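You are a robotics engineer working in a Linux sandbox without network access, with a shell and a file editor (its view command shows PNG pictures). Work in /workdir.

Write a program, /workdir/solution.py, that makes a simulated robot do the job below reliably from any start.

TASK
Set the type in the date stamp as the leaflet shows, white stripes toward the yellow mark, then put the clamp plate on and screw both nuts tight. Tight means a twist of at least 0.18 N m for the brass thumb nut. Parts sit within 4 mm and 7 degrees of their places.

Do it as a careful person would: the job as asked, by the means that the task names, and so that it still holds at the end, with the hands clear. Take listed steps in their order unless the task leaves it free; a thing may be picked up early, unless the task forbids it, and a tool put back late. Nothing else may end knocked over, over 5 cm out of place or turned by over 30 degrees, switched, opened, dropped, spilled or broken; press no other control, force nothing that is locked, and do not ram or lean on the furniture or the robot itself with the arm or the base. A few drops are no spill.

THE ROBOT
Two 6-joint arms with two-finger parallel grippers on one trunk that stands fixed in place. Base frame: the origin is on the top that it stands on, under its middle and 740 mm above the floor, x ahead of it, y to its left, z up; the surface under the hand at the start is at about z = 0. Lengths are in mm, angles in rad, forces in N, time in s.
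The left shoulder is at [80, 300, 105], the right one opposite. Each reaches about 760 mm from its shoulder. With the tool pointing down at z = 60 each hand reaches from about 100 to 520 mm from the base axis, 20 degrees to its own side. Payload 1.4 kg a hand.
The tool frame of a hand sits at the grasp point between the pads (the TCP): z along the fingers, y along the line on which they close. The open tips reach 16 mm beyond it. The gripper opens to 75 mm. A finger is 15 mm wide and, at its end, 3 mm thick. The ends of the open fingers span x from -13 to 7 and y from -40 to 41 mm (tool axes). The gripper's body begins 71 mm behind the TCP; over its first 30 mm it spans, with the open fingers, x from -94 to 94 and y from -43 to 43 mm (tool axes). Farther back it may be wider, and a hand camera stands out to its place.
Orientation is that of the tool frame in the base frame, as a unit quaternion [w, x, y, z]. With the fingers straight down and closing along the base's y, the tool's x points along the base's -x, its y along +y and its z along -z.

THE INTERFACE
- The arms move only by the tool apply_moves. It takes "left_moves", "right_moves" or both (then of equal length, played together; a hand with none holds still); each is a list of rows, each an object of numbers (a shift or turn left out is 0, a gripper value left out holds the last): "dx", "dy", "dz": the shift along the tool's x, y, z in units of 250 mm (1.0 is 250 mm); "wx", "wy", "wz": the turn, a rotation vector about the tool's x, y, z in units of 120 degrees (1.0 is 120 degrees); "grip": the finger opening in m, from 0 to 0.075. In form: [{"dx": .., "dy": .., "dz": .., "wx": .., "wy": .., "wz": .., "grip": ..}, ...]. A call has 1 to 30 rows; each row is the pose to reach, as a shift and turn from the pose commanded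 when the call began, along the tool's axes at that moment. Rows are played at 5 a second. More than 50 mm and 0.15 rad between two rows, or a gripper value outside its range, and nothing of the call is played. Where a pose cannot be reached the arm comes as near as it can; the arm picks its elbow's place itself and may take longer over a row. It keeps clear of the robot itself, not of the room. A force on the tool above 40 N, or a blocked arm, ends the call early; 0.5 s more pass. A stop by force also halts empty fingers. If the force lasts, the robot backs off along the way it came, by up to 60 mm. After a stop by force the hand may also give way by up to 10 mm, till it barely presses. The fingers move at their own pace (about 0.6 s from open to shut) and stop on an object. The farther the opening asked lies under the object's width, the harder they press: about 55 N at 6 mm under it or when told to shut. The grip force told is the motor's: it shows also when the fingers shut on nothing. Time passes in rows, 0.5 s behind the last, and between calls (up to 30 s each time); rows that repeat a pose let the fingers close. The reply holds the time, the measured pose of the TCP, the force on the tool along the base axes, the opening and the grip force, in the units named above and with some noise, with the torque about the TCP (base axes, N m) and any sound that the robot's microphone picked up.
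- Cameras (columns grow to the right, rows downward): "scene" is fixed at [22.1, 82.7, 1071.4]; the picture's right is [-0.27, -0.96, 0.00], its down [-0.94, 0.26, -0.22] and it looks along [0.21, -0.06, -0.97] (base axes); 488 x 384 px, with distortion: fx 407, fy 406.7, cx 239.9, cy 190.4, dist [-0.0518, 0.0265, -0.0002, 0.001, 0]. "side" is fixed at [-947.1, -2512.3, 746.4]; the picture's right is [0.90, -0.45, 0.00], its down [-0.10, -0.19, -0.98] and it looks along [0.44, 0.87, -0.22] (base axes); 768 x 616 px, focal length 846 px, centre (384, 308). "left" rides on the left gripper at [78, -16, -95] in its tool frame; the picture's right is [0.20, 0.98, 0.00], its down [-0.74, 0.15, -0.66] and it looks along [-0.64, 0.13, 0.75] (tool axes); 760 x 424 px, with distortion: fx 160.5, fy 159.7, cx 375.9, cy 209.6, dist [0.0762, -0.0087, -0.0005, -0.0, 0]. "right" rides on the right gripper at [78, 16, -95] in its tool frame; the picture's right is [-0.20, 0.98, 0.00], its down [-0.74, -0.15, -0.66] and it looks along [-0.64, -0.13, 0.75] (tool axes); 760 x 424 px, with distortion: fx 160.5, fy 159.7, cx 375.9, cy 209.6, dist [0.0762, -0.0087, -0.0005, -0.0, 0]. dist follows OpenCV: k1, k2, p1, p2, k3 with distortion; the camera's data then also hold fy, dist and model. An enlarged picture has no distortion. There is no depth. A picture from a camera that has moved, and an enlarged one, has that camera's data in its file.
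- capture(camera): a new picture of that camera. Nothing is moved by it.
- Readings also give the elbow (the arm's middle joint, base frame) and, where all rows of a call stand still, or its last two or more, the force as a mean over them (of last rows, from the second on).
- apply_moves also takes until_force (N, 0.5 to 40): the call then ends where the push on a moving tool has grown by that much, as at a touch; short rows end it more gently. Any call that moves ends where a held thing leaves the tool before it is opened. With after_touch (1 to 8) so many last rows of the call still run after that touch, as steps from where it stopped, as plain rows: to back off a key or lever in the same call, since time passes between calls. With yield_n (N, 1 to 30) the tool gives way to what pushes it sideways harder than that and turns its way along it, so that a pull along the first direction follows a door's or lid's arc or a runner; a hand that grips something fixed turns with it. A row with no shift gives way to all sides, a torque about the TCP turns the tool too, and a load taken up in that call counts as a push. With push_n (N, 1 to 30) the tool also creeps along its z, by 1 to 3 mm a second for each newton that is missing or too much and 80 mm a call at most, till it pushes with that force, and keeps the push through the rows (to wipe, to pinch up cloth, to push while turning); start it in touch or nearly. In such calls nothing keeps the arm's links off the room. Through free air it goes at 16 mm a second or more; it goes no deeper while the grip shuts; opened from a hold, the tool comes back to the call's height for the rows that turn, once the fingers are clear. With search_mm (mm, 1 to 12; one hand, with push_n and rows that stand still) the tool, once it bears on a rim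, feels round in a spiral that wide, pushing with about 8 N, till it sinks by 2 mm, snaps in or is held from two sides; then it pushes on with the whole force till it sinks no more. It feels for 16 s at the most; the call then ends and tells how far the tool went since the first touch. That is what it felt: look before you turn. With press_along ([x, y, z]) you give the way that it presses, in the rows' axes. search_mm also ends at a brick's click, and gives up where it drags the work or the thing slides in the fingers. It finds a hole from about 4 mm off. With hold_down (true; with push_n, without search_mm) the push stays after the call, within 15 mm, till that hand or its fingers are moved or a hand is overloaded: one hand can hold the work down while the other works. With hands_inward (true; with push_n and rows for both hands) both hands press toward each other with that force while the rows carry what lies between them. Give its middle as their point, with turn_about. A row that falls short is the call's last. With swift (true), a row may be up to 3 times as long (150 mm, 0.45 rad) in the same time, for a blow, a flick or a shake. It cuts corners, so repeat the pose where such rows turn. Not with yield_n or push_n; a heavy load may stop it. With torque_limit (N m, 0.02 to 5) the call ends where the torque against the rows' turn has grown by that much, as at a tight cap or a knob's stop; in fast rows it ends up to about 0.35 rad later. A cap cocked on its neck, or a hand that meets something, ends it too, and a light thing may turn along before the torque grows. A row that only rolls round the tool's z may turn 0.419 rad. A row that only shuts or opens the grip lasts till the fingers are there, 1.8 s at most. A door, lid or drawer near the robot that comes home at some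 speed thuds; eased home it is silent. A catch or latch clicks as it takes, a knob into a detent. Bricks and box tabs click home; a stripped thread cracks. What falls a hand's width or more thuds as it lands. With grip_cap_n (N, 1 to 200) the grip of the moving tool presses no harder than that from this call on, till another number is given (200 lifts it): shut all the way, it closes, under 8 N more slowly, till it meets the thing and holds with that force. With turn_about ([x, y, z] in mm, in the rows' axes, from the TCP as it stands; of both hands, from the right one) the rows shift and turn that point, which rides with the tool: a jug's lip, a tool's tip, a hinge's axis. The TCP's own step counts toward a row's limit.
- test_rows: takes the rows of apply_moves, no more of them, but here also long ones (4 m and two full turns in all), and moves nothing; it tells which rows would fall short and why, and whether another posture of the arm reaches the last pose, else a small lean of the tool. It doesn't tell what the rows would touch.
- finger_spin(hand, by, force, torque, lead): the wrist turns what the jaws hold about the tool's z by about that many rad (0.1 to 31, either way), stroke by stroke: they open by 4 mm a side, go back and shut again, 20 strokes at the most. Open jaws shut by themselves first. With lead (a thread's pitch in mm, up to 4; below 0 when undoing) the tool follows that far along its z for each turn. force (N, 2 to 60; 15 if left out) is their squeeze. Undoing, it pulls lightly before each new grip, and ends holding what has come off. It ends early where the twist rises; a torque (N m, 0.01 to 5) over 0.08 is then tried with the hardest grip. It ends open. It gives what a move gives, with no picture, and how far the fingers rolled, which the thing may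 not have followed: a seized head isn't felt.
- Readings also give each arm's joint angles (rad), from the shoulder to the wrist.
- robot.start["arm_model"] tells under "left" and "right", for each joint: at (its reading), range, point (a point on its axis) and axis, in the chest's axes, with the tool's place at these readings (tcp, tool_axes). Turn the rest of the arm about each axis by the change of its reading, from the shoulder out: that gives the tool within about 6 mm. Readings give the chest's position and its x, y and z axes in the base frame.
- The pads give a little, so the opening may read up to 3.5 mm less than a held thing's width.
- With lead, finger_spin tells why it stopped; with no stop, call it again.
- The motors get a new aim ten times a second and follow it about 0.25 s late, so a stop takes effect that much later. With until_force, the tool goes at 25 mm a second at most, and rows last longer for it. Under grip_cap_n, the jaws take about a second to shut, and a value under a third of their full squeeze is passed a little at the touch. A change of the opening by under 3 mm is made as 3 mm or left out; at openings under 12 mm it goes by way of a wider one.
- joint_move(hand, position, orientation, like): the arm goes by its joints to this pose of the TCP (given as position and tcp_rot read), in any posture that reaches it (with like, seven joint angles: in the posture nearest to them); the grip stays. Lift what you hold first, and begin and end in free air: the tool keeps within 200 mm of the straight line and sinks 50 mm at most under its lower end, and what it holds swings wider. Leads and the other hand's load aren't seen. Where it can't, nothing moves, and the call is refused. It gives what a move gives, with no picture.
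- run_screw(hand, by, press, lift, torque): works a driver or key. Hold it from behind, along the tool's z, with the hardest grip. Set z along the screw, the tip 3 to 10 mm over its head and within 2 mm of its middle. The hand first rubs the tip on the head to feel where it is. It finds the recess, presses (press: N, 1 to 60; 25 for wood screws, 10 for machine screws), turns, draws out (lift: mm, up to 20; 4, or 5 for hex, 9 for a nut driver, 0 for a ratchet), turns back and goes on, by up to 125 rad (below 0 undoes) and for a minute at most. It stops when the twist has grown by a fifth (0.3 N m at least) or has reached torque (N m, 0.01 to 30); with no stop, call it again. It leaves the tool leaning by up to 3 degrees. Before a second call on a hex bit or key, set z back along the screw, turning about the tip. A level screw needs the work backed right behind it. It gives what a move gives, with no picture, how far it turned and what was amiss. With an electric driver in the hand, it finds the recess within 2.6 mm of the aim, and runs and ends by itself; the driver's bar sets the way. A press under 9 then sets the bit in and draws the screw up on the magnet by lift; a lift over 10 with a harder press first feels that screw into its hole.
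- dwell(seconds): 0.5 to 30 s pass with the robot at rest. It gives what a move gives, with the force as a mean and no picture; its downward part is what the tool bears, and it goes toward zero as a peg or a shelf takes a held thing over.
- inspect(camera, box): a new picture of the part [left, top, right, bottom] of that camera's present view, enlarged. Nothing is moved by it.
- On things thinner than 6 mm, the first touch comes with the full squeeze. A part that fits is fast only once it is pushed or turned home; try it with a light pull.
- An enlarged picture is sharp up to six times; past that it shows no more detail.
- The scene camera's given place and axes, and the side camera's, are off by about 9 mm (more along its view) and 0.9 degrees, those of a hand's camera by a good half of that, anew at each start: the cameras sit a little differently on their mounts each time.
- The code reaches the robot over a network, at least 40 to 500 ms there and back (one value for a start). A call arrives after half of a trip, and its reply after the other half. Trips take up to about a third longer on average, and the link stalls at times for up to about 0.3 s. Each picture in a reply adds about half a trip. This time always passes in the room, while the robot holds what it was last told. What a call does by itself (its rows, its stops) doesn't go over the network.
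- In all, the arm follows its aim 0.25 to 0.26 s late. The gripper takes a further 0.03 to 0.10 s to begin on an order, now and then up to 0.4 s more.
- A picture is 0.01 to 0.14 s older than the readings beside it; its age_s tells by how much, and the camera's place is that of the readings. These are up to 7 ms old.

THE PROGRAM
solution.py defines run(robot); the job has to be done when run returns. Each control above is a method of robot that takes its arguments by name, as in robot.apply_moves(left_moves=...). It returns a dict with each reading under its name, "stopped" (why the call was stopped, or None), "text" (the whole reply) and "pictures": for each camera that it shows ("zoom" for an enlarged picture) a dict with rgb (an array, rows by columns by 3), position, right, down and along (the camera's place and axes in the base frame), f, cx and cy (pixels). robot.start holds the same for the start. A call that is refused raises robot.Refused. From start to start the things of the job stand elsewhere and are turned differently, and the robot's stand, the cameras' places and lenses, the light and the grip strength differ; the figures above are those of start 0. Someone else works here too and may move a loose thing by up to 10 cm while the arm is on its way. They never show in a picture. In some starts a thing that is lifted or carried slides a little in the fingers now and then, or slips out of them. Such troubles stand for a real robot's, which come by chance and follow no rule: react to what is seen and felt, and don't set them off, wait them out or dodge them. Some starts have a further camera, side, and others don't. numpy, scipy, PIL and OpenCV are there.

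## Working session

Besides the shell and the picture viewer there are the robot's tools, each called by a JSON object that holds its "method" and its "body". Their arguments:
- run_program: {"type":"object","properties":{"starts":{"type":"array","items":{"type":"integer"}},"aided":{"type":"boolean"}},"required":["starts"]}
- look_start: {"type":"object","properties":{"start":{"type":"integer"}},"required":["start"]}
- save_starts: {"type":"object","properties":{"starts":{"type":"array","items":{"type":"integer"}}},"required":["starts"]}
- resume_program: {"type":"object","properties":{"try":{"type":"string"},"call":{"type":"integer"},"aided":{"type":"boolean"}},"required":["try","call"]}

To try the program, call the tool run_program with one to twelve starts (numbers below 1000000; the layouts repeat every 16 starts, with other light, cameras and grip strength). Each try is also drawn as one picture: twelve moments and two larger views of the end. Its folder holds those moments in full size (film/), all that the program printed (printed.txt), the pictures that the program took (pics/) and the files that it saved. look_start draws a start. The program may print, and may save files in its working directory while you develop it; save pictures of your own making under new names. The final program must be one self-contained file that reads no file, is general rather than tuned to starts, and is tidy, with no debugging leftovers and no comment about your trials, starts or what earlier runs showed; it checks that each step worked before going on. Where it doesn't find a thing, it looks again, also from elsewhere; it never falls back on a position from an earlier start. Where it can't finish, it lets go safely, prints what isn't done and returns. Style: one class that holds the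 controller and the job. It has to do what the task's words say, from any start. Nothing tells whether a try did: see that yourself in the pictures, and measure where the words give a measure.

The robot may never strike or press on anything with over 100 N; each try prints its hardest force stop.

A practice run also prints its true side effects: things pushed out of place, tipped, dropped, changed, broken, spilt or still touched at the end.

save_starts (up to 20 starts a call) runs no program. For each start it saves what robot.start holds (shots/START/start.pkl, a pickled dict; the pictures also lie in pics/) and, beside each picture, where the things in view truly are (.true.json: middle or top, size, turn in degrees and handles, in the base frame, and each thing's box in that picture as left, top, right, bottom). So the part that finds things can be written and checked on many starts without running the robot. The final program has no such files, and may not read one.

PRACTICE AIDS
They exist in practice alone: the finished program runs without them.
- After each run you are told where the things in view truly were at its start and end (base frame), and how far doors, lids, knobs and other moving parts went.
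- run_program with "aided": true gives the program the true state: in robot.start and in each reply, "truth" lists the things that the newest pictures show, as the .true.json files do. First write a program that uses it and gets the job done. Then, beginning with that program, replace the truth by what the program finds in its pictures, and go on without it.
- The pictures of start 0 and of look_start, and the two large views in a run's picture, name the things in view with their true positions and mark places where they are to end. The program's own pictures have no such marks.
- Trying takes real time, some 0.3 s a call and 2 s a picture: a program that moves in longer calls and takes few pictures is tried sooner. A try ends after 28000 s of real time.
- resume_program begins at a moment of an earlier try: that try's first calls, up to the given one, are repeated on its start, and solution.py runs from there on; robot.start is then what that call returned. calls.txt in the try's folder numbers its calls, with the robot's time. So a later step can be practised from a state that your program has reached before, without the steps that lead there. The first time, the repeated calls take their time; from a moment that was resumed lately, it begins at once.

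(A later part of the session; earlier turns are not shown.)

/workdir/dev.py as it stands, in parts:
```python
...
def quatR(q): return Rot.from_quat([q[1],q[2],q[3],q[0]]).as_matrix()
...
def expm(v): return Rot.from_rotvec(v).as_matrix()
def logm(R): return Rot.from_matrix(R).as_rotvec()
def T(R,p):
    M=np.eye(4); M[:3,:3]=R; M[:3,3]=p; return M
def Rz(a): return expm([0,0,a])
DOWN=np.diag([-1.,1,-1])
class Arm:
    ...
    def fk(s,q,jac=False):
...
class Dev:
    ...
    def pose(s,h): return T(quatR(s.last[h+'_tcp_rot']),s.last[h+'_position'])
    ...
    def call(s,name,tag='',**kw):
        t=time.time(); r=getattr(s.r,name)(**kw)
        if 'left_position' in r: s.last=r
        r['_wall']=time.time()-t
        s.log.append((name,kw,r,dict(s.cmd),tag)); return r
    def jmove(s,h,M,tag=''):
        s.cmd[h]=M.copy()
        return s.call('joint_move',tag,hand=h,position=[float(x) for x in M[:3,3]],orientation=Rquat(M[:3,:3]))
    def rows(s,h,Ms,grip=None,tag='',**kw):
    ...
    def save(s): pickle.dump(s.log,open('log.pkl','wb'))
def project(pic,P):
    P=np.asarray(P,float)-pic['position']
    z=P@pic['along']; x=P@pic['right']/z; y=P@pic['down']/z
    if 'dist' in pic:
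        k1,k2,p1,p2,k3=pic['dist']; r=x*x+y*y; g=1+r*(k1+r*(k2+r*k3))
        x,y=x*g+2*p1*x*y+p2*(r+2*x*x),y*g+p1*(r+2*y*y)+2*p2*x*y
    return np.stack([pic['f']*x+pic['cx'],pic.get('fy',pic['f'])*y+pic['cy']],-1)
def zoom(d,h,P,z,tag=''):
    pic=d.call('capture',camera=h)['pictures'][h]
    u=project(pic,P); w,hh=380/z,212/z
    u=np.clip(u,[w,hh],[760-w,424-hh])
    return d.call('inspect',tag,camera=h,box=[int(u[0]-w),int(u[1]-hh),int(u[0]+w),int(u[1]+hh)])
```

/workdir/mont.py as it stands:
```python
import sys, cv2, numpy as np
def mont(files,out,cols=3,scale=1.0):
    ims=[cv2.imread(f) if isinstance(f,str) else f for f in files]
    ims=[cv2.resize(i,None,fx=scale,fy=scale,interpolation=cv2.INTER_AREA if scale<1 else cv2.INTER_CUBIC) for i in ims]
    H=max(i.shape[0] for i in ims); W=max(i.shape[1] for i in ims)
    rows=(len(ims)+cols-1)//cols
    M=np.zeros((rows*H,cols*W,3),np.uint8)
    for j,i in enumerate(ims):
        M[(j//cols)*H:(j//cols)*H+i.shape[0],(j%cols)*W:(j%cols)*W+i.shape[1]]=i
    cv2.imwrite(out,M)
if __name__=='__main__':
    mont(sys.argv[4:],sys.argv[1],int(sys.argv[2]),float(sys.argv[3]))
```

View /workdir/v/a.png

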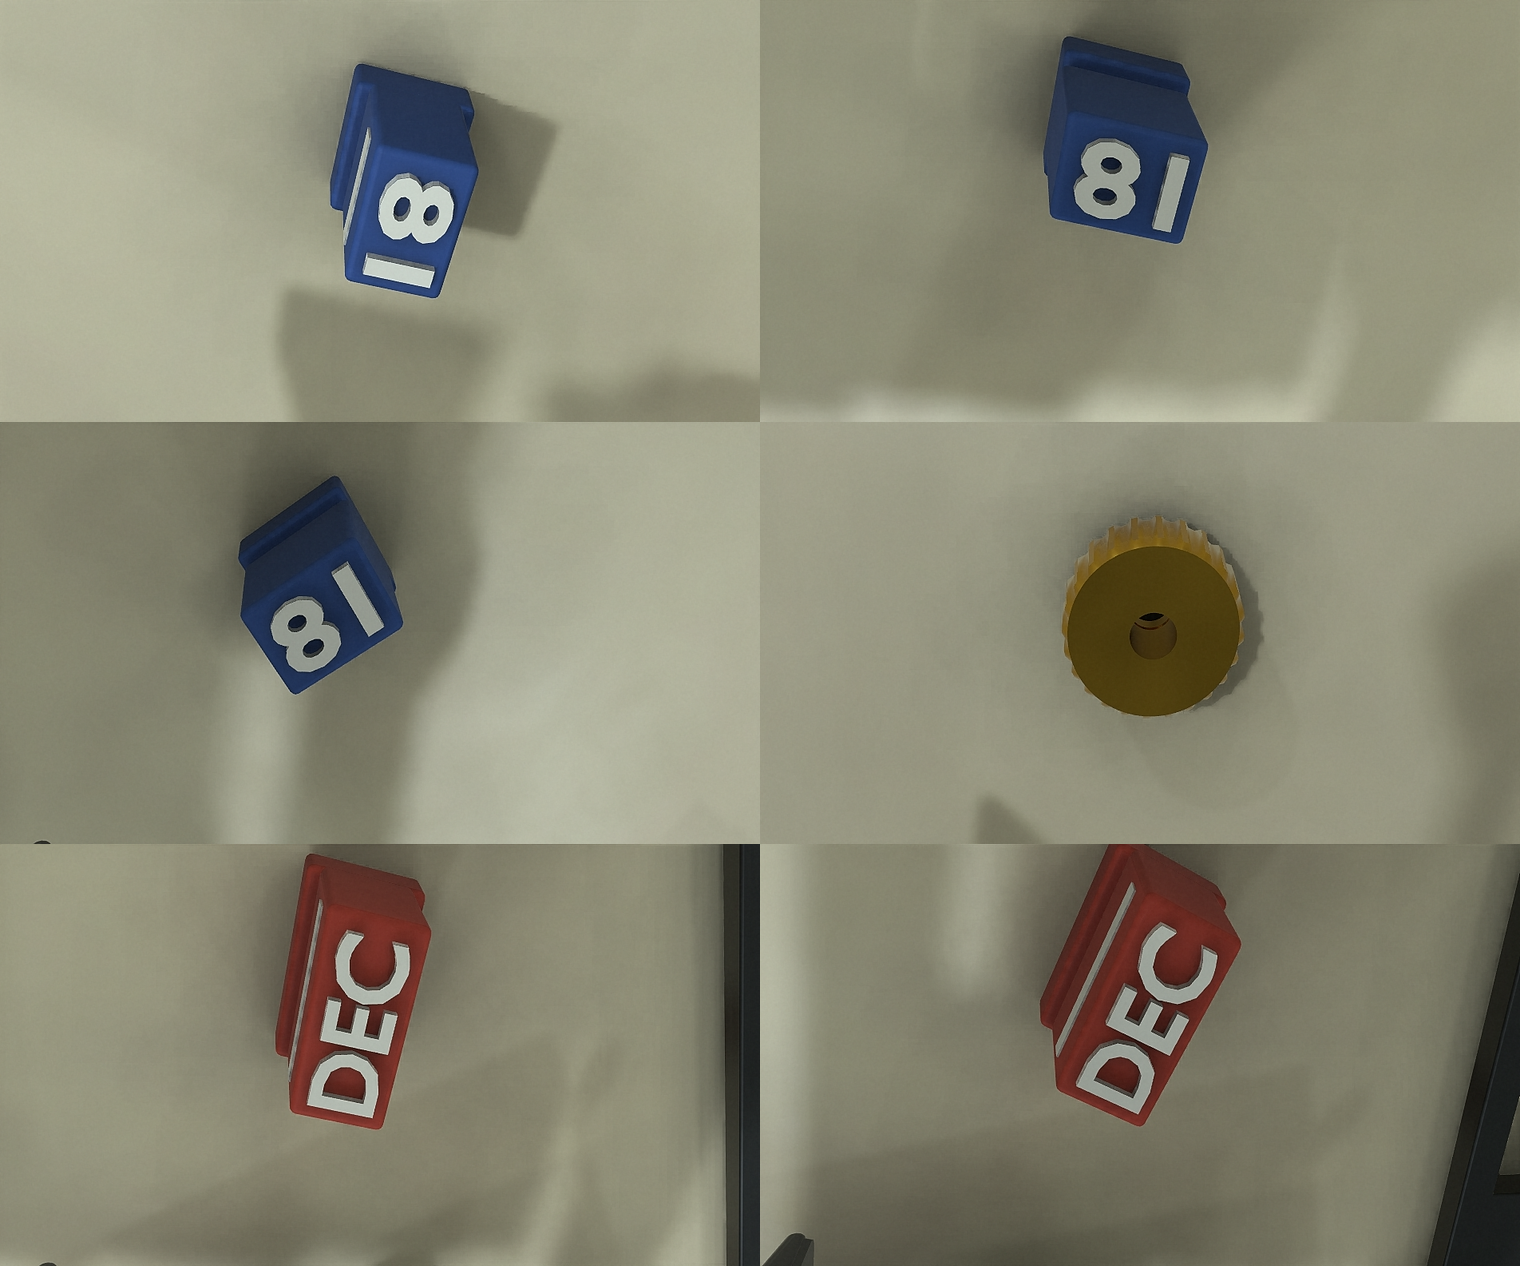

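```bash
cd /workdir; python3 - <<'E'
import pickle,numpy as np
from dev import *
np.set_printoptions(precision=3,suppress=True,linewidth=150)
L=pickle.load(open('runs/005_start1/log.pkl','rb'))
st=L[0][2]
for h in ('left','right'):
    a=Arm(st['arm_model'][h],np.array([0,0,105.]))
    M,J,P=a.fk(np.array([0,0,np.pi/2,0,np.pi/2,0]),True); print(M,'\n',P,'\n',J[3:].T)
a=Arm(st['arm_model']['left'],np.array([0,0,105.]))
E=[]
for n,kw,r,cmd,tag in L:
    if 'left_position' in r:
        q=np.array(r['left_joint angles'])[[0,1,3,4,5,6]]
        M=a.fk(q); R=quatR(r['left_tcp_rot'])
        E.append(np.r_[M[:3,3]-r['left_position'],1000*logm(M[:3,:3]@R.T)])
print(np.std(E,0),np.abs(E).max(0))
# camera mount in the tool frame
for s in range(4):
    st=pickle.load(open(f'shots/{s}/start.pkl','rb'))
    for h in ('left','right'):
        p=st['pictures'][h]; R=quatR(st[h+'_tcp_rot'])
        print(h,R.T@(p['position']-st[h+'_position']),R.T@p['right'],R.T@p['along'],p['f'],p['fy'],p['cx'],p['cy'],p['dist'])
E
```

```text
[[  0.      0.      1.    565.259]
 [  0.      1.     -0.    299.971]
 [ -1.      0.      0.    384.988]
 [  0.      0.      0.      1.   ]] 
 [[ 60.    300.     64.1  ]
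 [ 80.001 299.954 105.   ]
 [ 80.021 299.922 369.012]
 [325.021 299.958 429.058]
 [398.988 299.939 468.474]
 [434.302 299.952 428.978]] 
 [[ 0.  0. -1.]
 [ 0.  1.  0.]
 [ 0.  1. -0.]
 [ 0.  1. -0.]
 [-0. -0.  1.]
 [-1.  0. -0.]]
[[   0.       0.       1.     565.256]
 [  -0.       1.      -0.    -300.038]
 [  -1.      -0.       0.     385.062]
 [   0.       0.       0.       1.   ]] 
 [[  60.    -300.      64.1  ]
 [  80.001 -299.954  105.   ]
 [  79.968 -299.955  368.994]
 [ 324.975 -299.989  428.994]
 [ 398.918 -299.973  468.541]
 [ 434.236 -299.954  428.98 ]] 
 [[ 0.  0.  1.]
 [-0.  1.  0.]
 [-0.  1. -0.]
 [-0.  1. -0.]
 [ 0. -0. -1.]
 [ 1. -0.  0.]]
[0.231 0.244 0.232 1.111 0.907 1.017] [0.459 0.599 0.691 3.117 2.103 2.923]
left [ 78.01  -15.964 -95.076] [ 0.204  0.979 -0.   ] [-0.642  0.134  0.755] 160.5 159.7 375.9 209.6 [ 0.076 -0.009 -0.001 -0.     0.   ]
right [ 78.13   15.565 -94.928] [-0.201  0.98  -0.001] [-0.642 -0.131  0.755] 160.5 159.7 375.9 209.6 [ 0.076 -0.009 -0.001 -0.     0.   ]
left [ 77.808 -16.628 -95.215] [0.202 0.979 0.001] [-0.644  0.133  0.754] 160.5 159.7 375.9 209.6 [ 0.076 -0.009 -0.001 -0.     0.   ]
right [ 77.686  16.316 -95.236] [-0.203  0.979  0.   ] [-0.643 -0.134  0.754] 160.5 159.7 375.9 209.6 [ 0.076 -0.009 -0.001 -0.     0.   ]
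left [ 77.986 -15.809 -95.001] [0.203 0.979 0.001] [-0.642  0.132  0.755] 160.5 159.7 375.9 209.6 [ 0.076 -0.009 -0.001 -0.     0.   ]
right [ 78.052  16.229 -95.14 ] [-0.203  0.979  0.001] [-0.643 -0.134  0.754] 160.5 159.7 375.9 209.6 [ 0.076 -0.009 -0.001 -0.     0.   ]
left [ 77.888 -15.803 -95.272] [ 0.202  0.979 -0.001] [-0.641  0.133  0.756] 160.5 159.7 375.9 209.6 [ 0.076 -0.009 -0.001 -0.     0.   ]
right [ 78.047  15.846 -95.221] [-0.203  0.979  0.   ] [-0.642 -0.133  0.755] 160.5 159.7 375.9 209.6 [ 0.076 -0.009 -0.001 -0.     0.   ]
```

```bash
cd /workdir
cat >> dev.py <<'E'
SG={'left':np.array([-1,1,1,1,1,-1.]),'right':np.array([1,1,1,1,-1,1.])}
def aik(h,M):
    """analytic IK -> joint readings or None"""
    R=M[:3,:3]; C=M[:3,3]-166.3*R[:,2]-44*R[:,0]-[60,300 if h=='left' else -300,105]
    a=np.arctan2(C[1],C[0]); Q=Rz(-a)@R; z=Q[:,2]
    t5=np.arcsin(np.clip(z[1],-1,1)); ph=np.arctan2(-z[2],z[0])
    r=np.hypot(C[0],C[1])-20-73.95*np.cos(ph); hh=C[2]+73.95*np.sin(ph)
    l1,l2,b=264.,np.hypot(245,60),np.arctan2(60,245); D=np.hypot(r,hh)
    if D>l1+l2-1: return None
    e1=np.arctan2(hh,r)+np.arccos(np.clip((l1*l1+D*D-l2*l2)/(2*l1*D),-1,1))
    e2=np.arctan2(hh-l1*np.sin(e1),r-l1*np.cos(e1))
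    t2=np.pi/2-e1; t3=b-e2-t2; t4=ph-t2-t3
    X=(expm([0,ph,0])@Rz(t5)).T@Q[:,0]; t6=np.arctan2(X[1],-X[2])
    return SG[h]*np.array([a,t2,t3,t4,t5,t6])+[0,0,np.pi/2,0,np.pi/2,0]
def ok(d,h,M,m=.02):
    q=aik(h,M)
    return q is not None and np.all(q>d.arm[h].rng[:,0]+m) and np.all(q<d.arm[h].rng[:,1]-m)
def jpath(d,h,Ms,grip=None,speed=1,**kw):
    q0=aik(h,d.cmd[h]); out=[]
    for M in Ms:
        q1=aik(h,M); assert ok(d,h,M,0),(M,q1)
        n=1
        while True:
            P=[d.arm[h].fk(q0+(q1-q0)*k/n) for k in range(n+1)]
            if all(np.linalg.norm(a[:3,3]-b[:3,3])<40*speed and np.linalg.norm(logm(a[:3,:3].T@b[:3,:3]))<.14*speed for a,b in zip(P,P[1:])): break
            n+=1
        out+=P[1:]; q0=q1
    for i in range(0,len(out),30): r=d.rows(h,out[i:i+30],grip=grip,**kw)
    if 'out of reach' in r['text'] or r['stopped']: print('!!',r['stopped'],[l for l in r['text'].split('\n') if 'reach' in l])
    return r
E
python3 - <<'E'
import pickle,numpy as np
from dev import *
np.set_printoptions(precision=4,suppress=True,linewidth=150)
st=pickle.load(open('shots/1/start.pkl','rb'))
for h in ('left','right'):
    a=Arm(st['arm_model'][h],np.array([0,0,105.]))
    for q in ([.3,.4,1.4,1.1,1.8,.7],[-.3,.1,1.9,.6,1.2,-1.7]):
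        print(aik(h,a.fk(np.array(q)))-q)
E
cat > solution.py <<'E'
import sys,os; sys.path.insert(0,'/workdir')
from dev import *
def run(robot):
    d=Dev(robot); h='right'
    H=T(Rz(np.radians(-4)),[214,-59,0])
    try:
        d.jmove(h,T(DOWN,[340,-250,130]))
        for P,yaw,z,zm in (([0,0,24],90,90,1.6),([100,0,35],90,80,6),([100,0,35],0,80,6),([60,0,24],0,80,5),([60,0,24],90,80,5),([-60,0,24],90,80,5),([0,0,24],0,100,2),([0,-31,12],90,60,2.5)):
            R=H[:3,:3]@Rz(np.radians(yaw))@DOWN; P=(H@np.r_[P,1])[:3]
            p=np.array([P[0],P[1],z])-R[:,0]*15
            if z==60: p+=R[:,0]*50
            M=d.cmd[h].copy(); M[2,3]=100
            r=jpath(d,h,[M,T(R,[p[0],p[1],100]),T(R,p)]); print(r[h+'_position'],p,r['stopped'])
            zoom(d,h,P,zm)
        # try to move the holder
        R=H[:3,:3]@DOWN; P=H[:3,3]
        r=jpath(d,h,[T(R,P+[0,0,90])]); r=jpath(d,h,[T(R,P+[0,0,60])],speed=.4); zoom(d,h,P+[0,0,22],2)
        r=jpath(d,h,[T(R,P+[0,0,24])],speed=.2); print(r['text']); zoom(d,h,P+[0,0,22],2)
        r=d.rows(h,[d.cmd[h]]*5,grip=0); print(r['text'])
        r=jpath(d,h,[T(R,P+[0,0,50])],speed=.2); r=d.call('dwell',seconds=1); print(r['text'])
        r=jpath(d,h,[T(R,P+[70,0,50]),T(R,P+[70,0,24])],speed=.2); print(r['text'])
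        r=d.rows(h,[d.cmd[h]]*5,grip=75)
        r=jpath(d,h,[T(R,P+[70,0,100])],speed=.4)
    finally: d.save()
E
```

```text
[ 0.0001 -0.0003  0.0002  0.     -0.      0.0001]
[ 0.0001 -0.0001 -0.      0.      0.      0.0001]
[-0.0002 -0.0001  0.0002 -0.0001 -0.     -0.0003]
[ 0.0004 -0.     -0.     -0.0001  0.0003  0.0003]
```

{"method": "run_program", "body": {"starts": [1], "aided": true}}

```text
start 1: the program ran to its end; ended at 51 s after 38 calls; force stops 0; side effects: none; picture: runs/006_start1/film.png
truly, at the start (base frame, mm): type holder middle [214.0, -59.0, 24.0], turned -4.0 degrees; red word block middle [299.0, -159.0, 17.0], turned -122.0 degrees; red day block middle [301.0, -211.0, 17.0], turned -173.0 degrees; red month block middle [359.0, 27.0, 17.0], turned -131.0 degrees; red year block middle [393.0, -255.0, 17.0], turned -23.0 degrees; blue word block middle [424.0, -343.0, 17.0], turned -167.0 degrees; blue day block middle [206.0, 204.0, 17.0], turned -26.0 degrees; blue month block middle [306.0, -273.0, 17.0], turned -3.0 degrees; blue year block middle [152.0, 58.0, 17.0], turned -90.0 degrees; clamp plate middle [452.0, 30.0, 4.0], turned -103.0 degrees; brass thumb nut middle [351.0, 209.0, 7.0], turned 105.0 degrees; brass thumb nut middle [352.0, -181.0, 7.0], turned -179.0 degrees; date stamp leaflet middle [629.0, -50.0, 133.0], turned -90.0 degrees
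truly, at the end (base frame, mm): type holder middle [282.0, -62.0, 24.0], turned -2.0 degrees; red word block middle [299.0, -159.0, 17.0], turned -122.0 degrees; red day block middle [301.0, -211.0, 17.0], turned -173.0 degrees; red month block middle [359.0, 27.0, 17.0], turned -131.0 degrees; red year block middle [393.0, -255.0, 17.0], turned -23.0 degrees; blue word block middle [424.0, -343.0, 17.0], turned -167.0 degrees; blue day block middle [206.0, 204.0, 17.0], turned -26.0 degrees; blue month block middle [306.0, -273.0, 17.0], turned -3.0 degrees; blue year block middle [152.0, 58.0, 17.0], turned -90.0 degrees; clamp plate middle [456.0, 29.0, 4.0], turned -101.0 degrees; brass thumb nut middle [351.0, 209.0, 7.0], turned 105.0 degrees; brass thumb nut middle [352.0, -181.0, 7.0], turned -179.0 degrees; date stamp leaflet middle [629.0, -50.0, 133.0], turned -90.0 degrees
5.1]
chest axes: [[1.0, 0.0, 0.0], [0.0, 1.0, 0.0], [0.0, 0.0, 1.0]]
t: 40.0
left_position: [391.9, 295.8, 113.7]
left_tcp_rot: [-0.019, -0.001, 1.0, -0.004]
left_contact_force: [0.9, -0.1, 0.2]
left_mean force: [-0.05, -0.21, 0.12]
left_moment: [-0.03, 0.02, -0.03]
left_finger_gap: 74.9
left_gripper_force: 0.0
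left_joint angles: [0.009, 0.442, 0.0, 1.337, 1.401, 1.564, 0.01]
left_elbow: [193.1, 299.0, 344.1]
right_position: [211.5, -61.3, 27.5]
right_tcp_rot: [-0.002, 0.044, 0.999, -0.002]
right_contact_force: [-1.2, -1.4, 2.5]
right_mean force: [-1.27, -0.49, 2.5]
right_moment: [0.01, -0.17, -0.25]
right_finger_gap: 62.2
right_gripper_force: 58.1
right_joint angles: [0.878, 0.206, 0.0, 1.995, 0.946, 1.571, 0.965]
right_elbow: [106.9, -243.0, 363.1]
right joints allow a turn about the tool's z of: [1.047, -3.142]
chest position: [0.0, 0.0, 105.1]
chest axes: [[1.0, 0.0, 0.0], [0.0, 1.0, 0.0], [0.0, 0.0, 1.0]]
t: 43.3
left_position: [391.9, 295.8, 113.7]
left_tcp_rot: [-0.019, -0.001, 1.0, -0.004]
left_contact_force: [-0.2, -0.3, -0.2]
left_mean force: [0.06, -0.02, -0.1]
left_moment: [-0.01, 0.01, 0.0]
left_finger_gap: 74.9
left_gripper_force: 0.0
left_joint angles: [0.009, 0.442, 0.0, 1.337, 1.401, 1.564, 0.01]
left_elbow: [193.1, 299.0, 344.1]
right_position: [211.6, -64.7, 34.1]
right_tcp_rot: [-0.003, 0.041, 0.999, -0.014]
right_contact_force: [-3.4, -2.3, -11.1]
right_mean force: [-3.01, -3.11, -11.15]
right_moment: [0.06, 0.13, -0.06]
right_finger_gap: 61.9
right_gripper_force: 56.7
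right_joint angles: [0.876, 0.204, 0.0, 1.97, 0.993, 1.581, 0.958]
right_elbow: [106.8, -244.0, 363.9]
chest position: [0.0, 0.0, 105.1]
chest axes: [[1.0, 0.0, -0.0001], [0.0, 1.0, 0.0], [0.0001, 0.0, 1.0]]
t: 46.7
left_position: [391.9, 295.8, 113.7]
left_tcp_rot: [-0.019, -0.001, 1.0, -0.004]
left_contact_force: [-0.5, -0.6, -0.1]
left_moment: [-0.03, 0.01, -0.03]
left_finger_gap: 74.9
left_gripper_force: 0.0
left_joint angles: [0.009, 0.442, 0.0, 1.337, 1.401, 1.564, 0.01]
left_elbow: [193.1, 299.0, 344.1]
right_position: [280.0, -63.0, 27.9]
right_tcp_rot: [-0.008, 0.038, 0.999, -0.014]
right_contact_force: [2.3, 2.3, 3.8]
right_moment: [0.24, -0.26, -0.14]
right_finger_gap: 61.9
right_gripper_force: 56.7
right_joint angles: [0.73, 0.391, 0.0, 1.747, 1.031, 1.58, 0.806]
right_elbow: [149.9, -219.9, 348.8]
right joints allow a turn about the tool's z of: [1.222, -2.967]
chest position: [0.0, 0.0, 105.1]
chest axes: [[1.0, 0.0, 0.0], [0.0, 1.0, 0.0], [0.0, 0.0, 1.0]]
```

```bash
cd /workdir; python3 mont.py v/a.png 2 1 $(ls runs/006_start1/pics/*zoom*.png | head -8); ls runs/006_start1/pics/*.png | tr '\n' ' '
```

```text
runs/006_start1/pics/000_left.png runs/006_start1/pics/000_right.png runs/006_start1/pics/000_scene.png runs/006_start1/pics/000_side.png runs/006_start1/pics/003_right.png runs/006_start1/pics/004_zoom.png runs/006_start1/pics/007_right.png runs/006_start1/pics/008_zoom.png runs/006_start1/pics/011_right.png runs/006_start1/pics/012_zoom.png runs/006_start1/pics/014_right.png runs/006_start1/pics/015_zoom.png runs/006_start1/pics/018_right.png runs/006_start1/pics/019_zoom.png runs/006_start1/pics/021_right.png runs/006_start1/pics/022_zoom.png runs/006_start1/pics/025_right.png runs/006_start1/pics/026_zoom.png runs/006_start1/pics/028_right.png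 runs/006_start1/pics/029_zoom.png runs/006_start1/pics/033_right.png runs/006_start1/pics/034_zoom.png runs/006_start1/pics/037_right.png runs/006_start1/pics/038_zoom.png 
```

View /workdir/v/a.png

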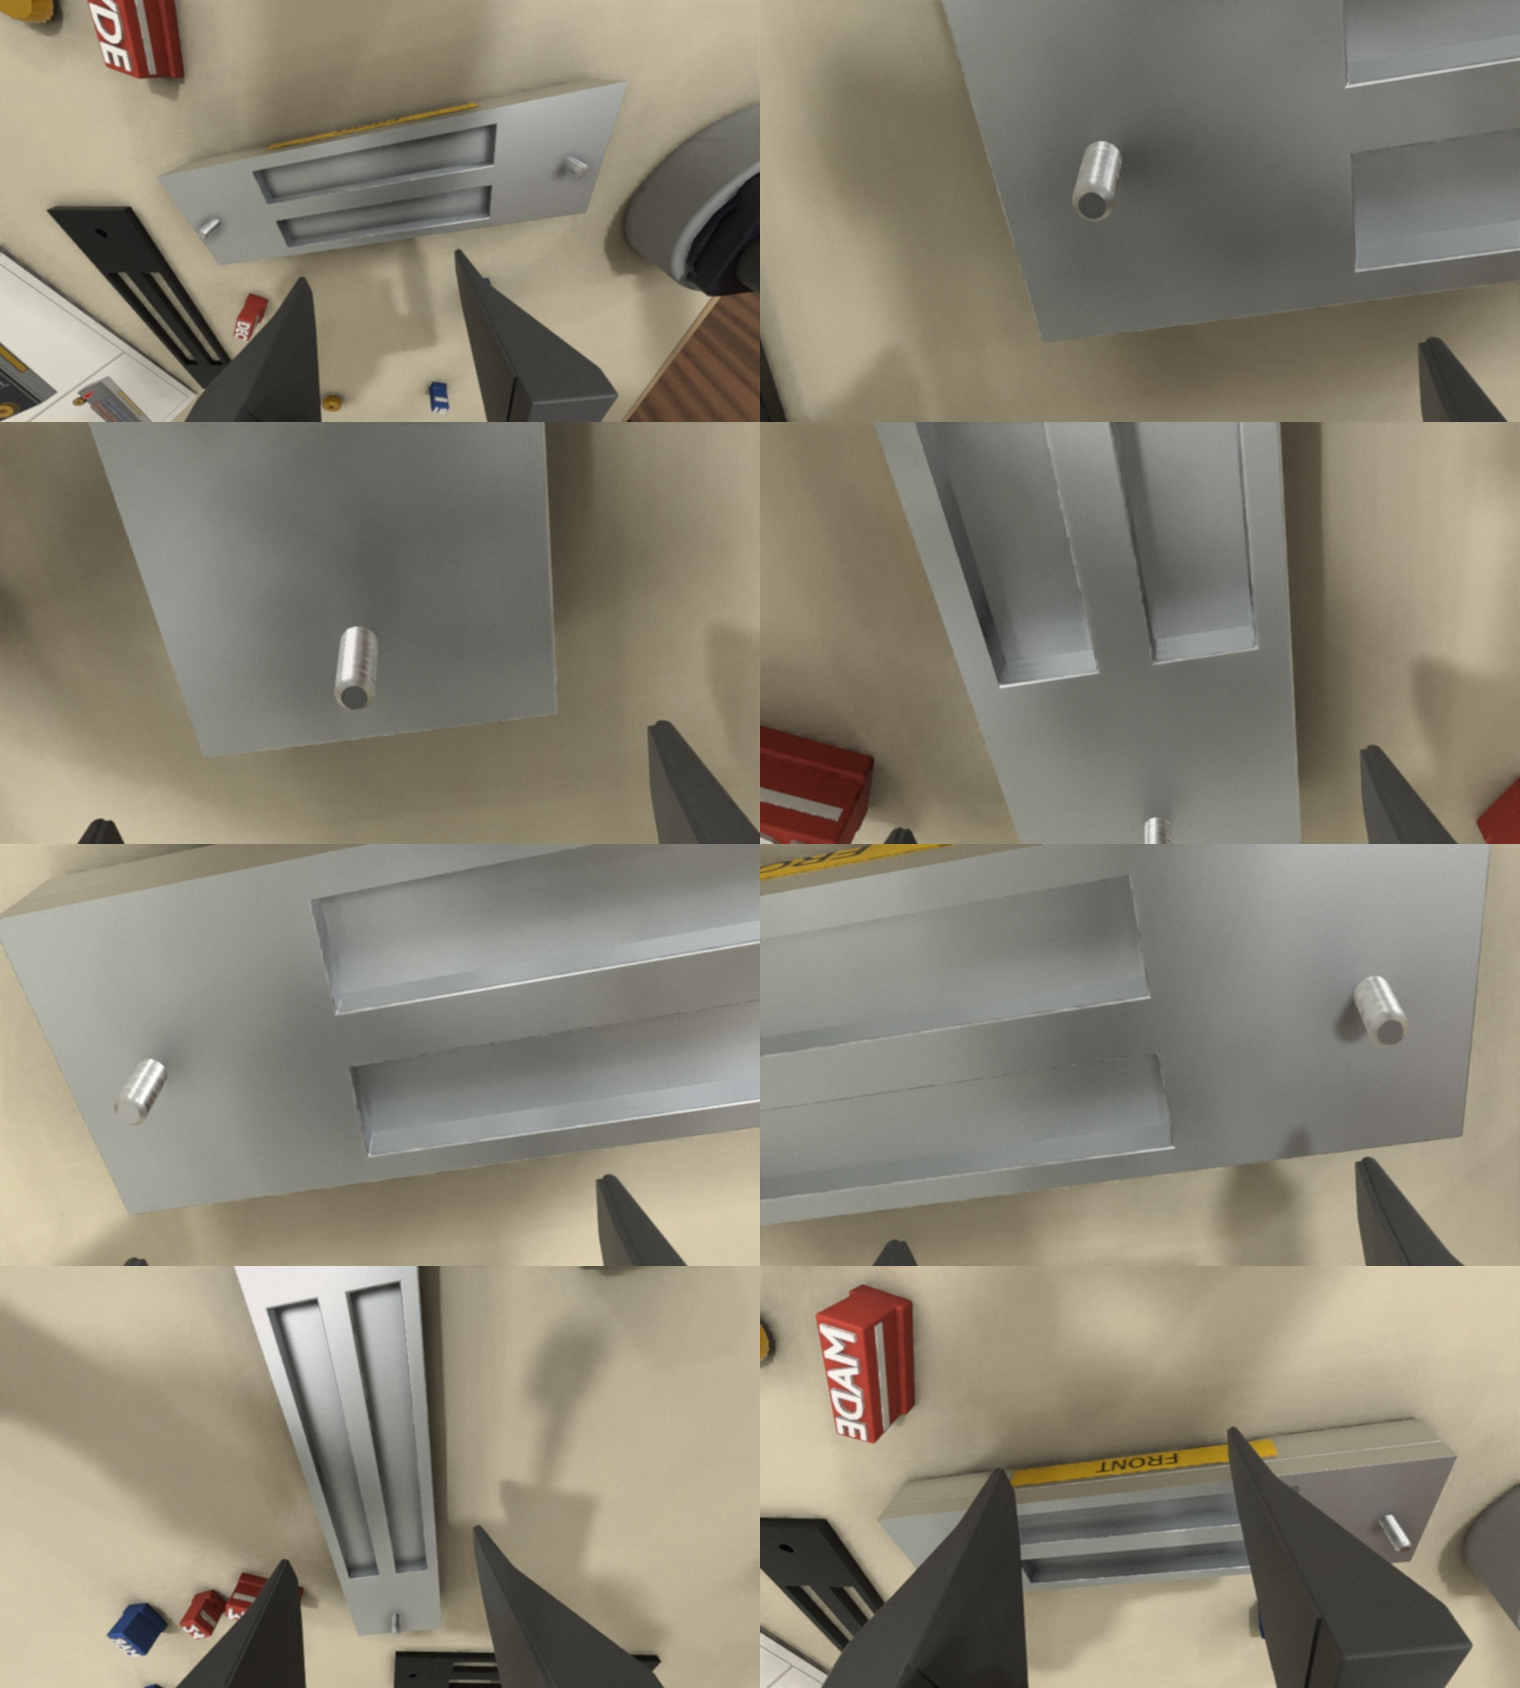

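```bash
cd /workdir; cat > m1.py <<'E'
import pickle,numpy as np,cv2
from dev import *
from scipy.optimize import least_squares
from scipy.ndimage import map_coordinates, gaussian_filter
np.set_printoptions(precision=2,suppress=True,linewidth=170)
L=pickle.load(open('runs/006_start1/log.pkl','rb'))
Z=[r['pictures']['zoom'] for n,kw,r,c,t in L if n=='inspect'][:8]
H=T(Rz(np.radians(-4)),[214,-59,0])
# dims: top h, slot half length, inner y, outer y, stud x, stud top, slot floor
def pts(d):
    h,a,yi,yo,sx,st,w=d
    return dict(A=[122,-w,h],B=[-122,-w,h],C=[-122,w,h],D=[122,w,h],
      a=[a,-yo,h],b=[-a,-yo,h],c=[-a,-yi,h],d=[a,-yi,h],e=[a,yi,h],f=[-a,yi,h],g=[-a,yo,h],h=[a,yo,h],S=[sx,0,st],s=[-sx,0,st],A0=[122,-w,0],B0=[-122,-w,0])
obs={0:dict(A=(161,177),B=(626,81),C=(586,211),D=(220,265),a=(252,170),b=(496,124),c=(494,164),d=(270,202),e=(276,220),f=(492,185),g=(490,215),h=(288,247),S=(203,235),s=(582,171),B0=(589,79)),
1:dict(D=(283,341),d=(587,87),e=(591,154),h=(596,271),S=(332,205)),
2:dict(A=(204,334),D=(557,291),S=(354,275)),
3:dict(a=(240,266),d=(339,250),e=(393,242),h=(498,227)),
4:dict(A=(-1,72),D=(132,370),a=(311,56),d=(335,171),e=(350,223),h=(368,313),S=(130,267)),
5:dict(C=(703,291),b=(371,31),c=(391,154),f=(398,210),g=(414,304),s=(631,188)),
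6:dict(b=(267,42),c=(318,33),f=(346,27),g=(401,15),a=(349,312),d=(378,309),e=(396,307),h=(426,303),A=(357,369),D=(441,362)),
7:dict(A=(117,255),B=(695,191),C=(650,295),A0=(146,217),B0=(652,152),s=(643,281))}
def cam(i,x):
    z=dict(Z[i]); R=expm(x[3:]); 
    for k in('right','down','along'): z[k]=R@z[k]
    z['position']=z['position']+x[:3]; return z
def res(x):
    P=pts(x[:7]); r=[]
    for i,o in obs.items():
        c=x[7+6*i:13+6*i]; z=cam(i,c)
        r+=list((project(z,[(H@np.r_[P[k],1])[:3] for k in o])-list(o.values())).ravel())+list(c[:3]/20)+list(c[3:]/.1)
    return np.array(r)
s=least_squares(res,np.r_[24,67,4,24,104,47,30,np.zeros(48)],loss='soft_l1')
print(s.x[:7],np.abs(s.fun).mean())
for i in obs: c=s.x[7+6*i:13+6*i]; print(c[:3],np.degrees(c[3:]))
pickle.dump([cam(i,s.x[7+6*i:13+6*i]) for i in obs],open('v/cams.pkl','wb'))
E
python3 m1.py
```

```text
[ 30.3   66.17   5.06  24.44 103.18  48.3   30.9 ] 0.43342682433813673
[-2.8  10.06  2.98] [-1.4  -1.72  2.  ]
[-9.65  8.37  0.2 ] [-0.95 -4.2   2.15]
[-7.49  2.65 -3.94] [-0.63 -3.05  2.77]
[ 2.38  5.27 -2.79] [-1.52 -0.05  1.59]
[-9.42 10.97  0.85] [-2.35 -4.43  1.82]
[ 2.05  7.97 -2.24] [-0.1   0.28  2.31]
[-5.32  4.04 -2.75] [-0.37 -2.15  2.73]
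[4.99 7.68 6.37] [-1.86 -0.2   3.02]
```

```bash
cd /workdir
cat > solution.py <<'E'
import sys,os; sys.path.insert(0,'/workdir')
from dev import *
def run(robot):
    d=Dev(robot)
    th={t['name']:t for t in robot.start['truth']}['type holder']
    H=T(Rz(np.radians(th['yaw'])),th['centre'][:2]+[0])
    h='right' if H[1,3]<0 else 'left'
    rng=np.random.default_rng(1)
    try:
        M=d.pose(h); M=T(DOWN,[M[0,3]-30,M[1,3],135]); d.jmove(h,M)
        pic=d.call('capture',camera=h)['pictures'][h]
        n=0
        while n<36:
            yaw=rng.uniform(-np.pi,np.pi); R=Rz(yaw)@DOWN@expm(rng.normal(0,.12,3)*[1,1,0]*(n%2))
            P=(H@[rng.uniform(-70,70),rng.uniform(-15,15),0,1])[:3]
            p=P+[0,0,rng.uniform(95,135)]-R[:,0]*rng.uniform(10,50)
            if not ok(d,h,T(R,p),.05) or np.hypot(*p[:2])<170: continue
            n+=1
            r=jpath(d,h,[T(R,p)])
            d.call('inspect','pose',camera=h,box=[165,20,585,255])
            if n%6==0:
                for k in range(3):
                    q=aik(h,d.cmd[h])+rng.choice([-1,1],6)*.035
                    M=d.cmd[h].copy()
                    if not ok(d,h,d.arm[h].fk(q)): continue
                    jpath(d,h,[d.arm[h].fk(q),M,M],speed=.3)
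                    d.call('inspect','back',camera=h,box=[165,20,585,255])
    finally: d.save()
E
```

```text
(no output)
```

{"method": "run_program", "body": {"starts": [1,3], "aided": true}}

```text
start 1: the program ran to its end; ended at 169 s after 110 calls; force stops 0; side effects: none; picture: runs/007_start1/film.png
truly, at the start (base frame, mm): type holder middle [214.0, -59.0, 24.0], turned -4.0 degrees; red word block middle [299.0, -159.0, 17.0], turned -122.0 degrees; red day block middle [301.0, -211.0, 17.0], turned -173.0 degrees; red month block middle [359.0, 27.0, 17.0], turned -131.0 degrees; red year block middle [393.0, -255.0, 17.0], turned -23.0 degrees; blue word block middle [424.0, -343.0, 17.0], turned -167.0 degrees; blue day block middle [206.0, 204.0, 17.0], turned -26.0 degrees; blue month block middle [306.0, -273.0, 17.0], turned -3.0 degrees; blue year block middle [152.0, 58.0, 17.0], turned -90.0 degrees; clamp plate middle [452.0, 30.0, 4.0], turned -103.0 degrees; brass thumb nut middle [351.0, 209.0, 7.0], turned 105.0 degrees; brass thumb nut middle [352.0, -181.0, 7.0], turned -179.0 degrees; date stamp leaflet middle [629.0, -50.0, 133.0], turned -90.0 degrees
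truly, at the end (base frame, mm): type holder middle [214.0, -59.0, 24.0], turned -4.0 degrees; red word block middle [299.0, -159.0, 17.0], turned -122.0 degrees; red day block middle [301.0, -211.0, 17.0], turned -173.0 degrees; red month block middle [359.0, 27.0, 17.0], turned -131.0 degrees; red year block middle [393.0, -255.0, 17.0], turned -23.0 degrees; blue word block middle [424.0, -343.0, 17.0], turned -167.0 degrees; blue day block middle [206.0, 204.0, 17.0], turned -26.0 degrees; blue month block middle [306.0, -273.0, 17.0], turned -3.0 degrees; blue year block middle [152.0, 58.0, 17.0], turned -90.0 degrees; clamp plate middle [452.0, 30.0, 4.0], turned -103.0 degrees; brass thumb nut middle [351.0, 209.0, 7.0], turned 105.0 degrees; brass thumb nut middle [352.0, -181.0, 7.0], turned -179.0 degrees; date stamp leaflet middle [629.0, -50.0, 133.0], turned -90.0 degrees

start 3: the program ran to its end; ended at 159 s after 110 calls; force stops 0; side effects: none; picture: runs/007_start3/film.png
truly, at the start (base frame, mm): type holder middle [297.0, 127.0, 24.0], turned 99.0 degrees; red word block middle [583.0, -64.0, 17.0], turned -137.0 degrees; red day block middle [127.0, 75.0, 17.0], turned -154.0 degrees; red month block middle [505.0, -55.0, 17.0], turned -148.0 degrees; red year block middle [486.0, -5.0, 17.0], turned 143.0 degrees; blue word block middle [468.0, 103.0, 17.0], turned 99.0 degrees; blue day block middle [331.0, -36.0, 17.0], turned 157.0 degrees; blue month block middle [33.0, 81.0, 17.0], turned 108.0 degrees; blue year block middle [676.0, 32.0, 17.0], turned 144.0 degrees; clamp plate middle [345.0, -118.0, 4.0], turned 175.0 degrees; brass thumb nut middle [524.0, -174.0, 7.0], turned -98.0 degrees; brass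 thumb nut middle [-7.0, -152.0, 7.0], turned -97.0 degrees; date stamp leaflet middle [374.0, -349.0, 133.0], turned -179.0 degrees
truly, at the end (base frame, mm): type holder middle [297.0, 127.0, 24.0], turned 99.0 degrees; red word block middle [583.0, -64.0, 17.0], turned -137.0 degrees; red day block middle [127.0, 75.0, 17.0], turned -154.0 degrees; red month block middle [505.0, -55.0, 17.0], turned -148.0 degrees; red year block middle [486.0, -5.0, 17.0], turned 143.0 degrees; blue word block middle [468.0, 103.0, 17.0], turned 99.0 degrees; blue day block middle [331.0, -36.0, 17.0], turned 157.0 degrees; blue month block middle [33.0, 81.0, 17.0], turned 108.0 degrees; blue year block middle [676.0, 32.0, 17.0], turned 144.0 degrees; clamp plate middle [345.0, -118.0, 4.0], turned 175.0 degrees; brass thumb nut middle [524.0, -174.0, 7.0], turned -98.0 degrees; brass thumb nut middle [-7.0, -152.0, 7.0], turned -97.0 degrees; date stamp leaflet middle [374.0, -349.0, 133.0], turned -179.0 degrees
```

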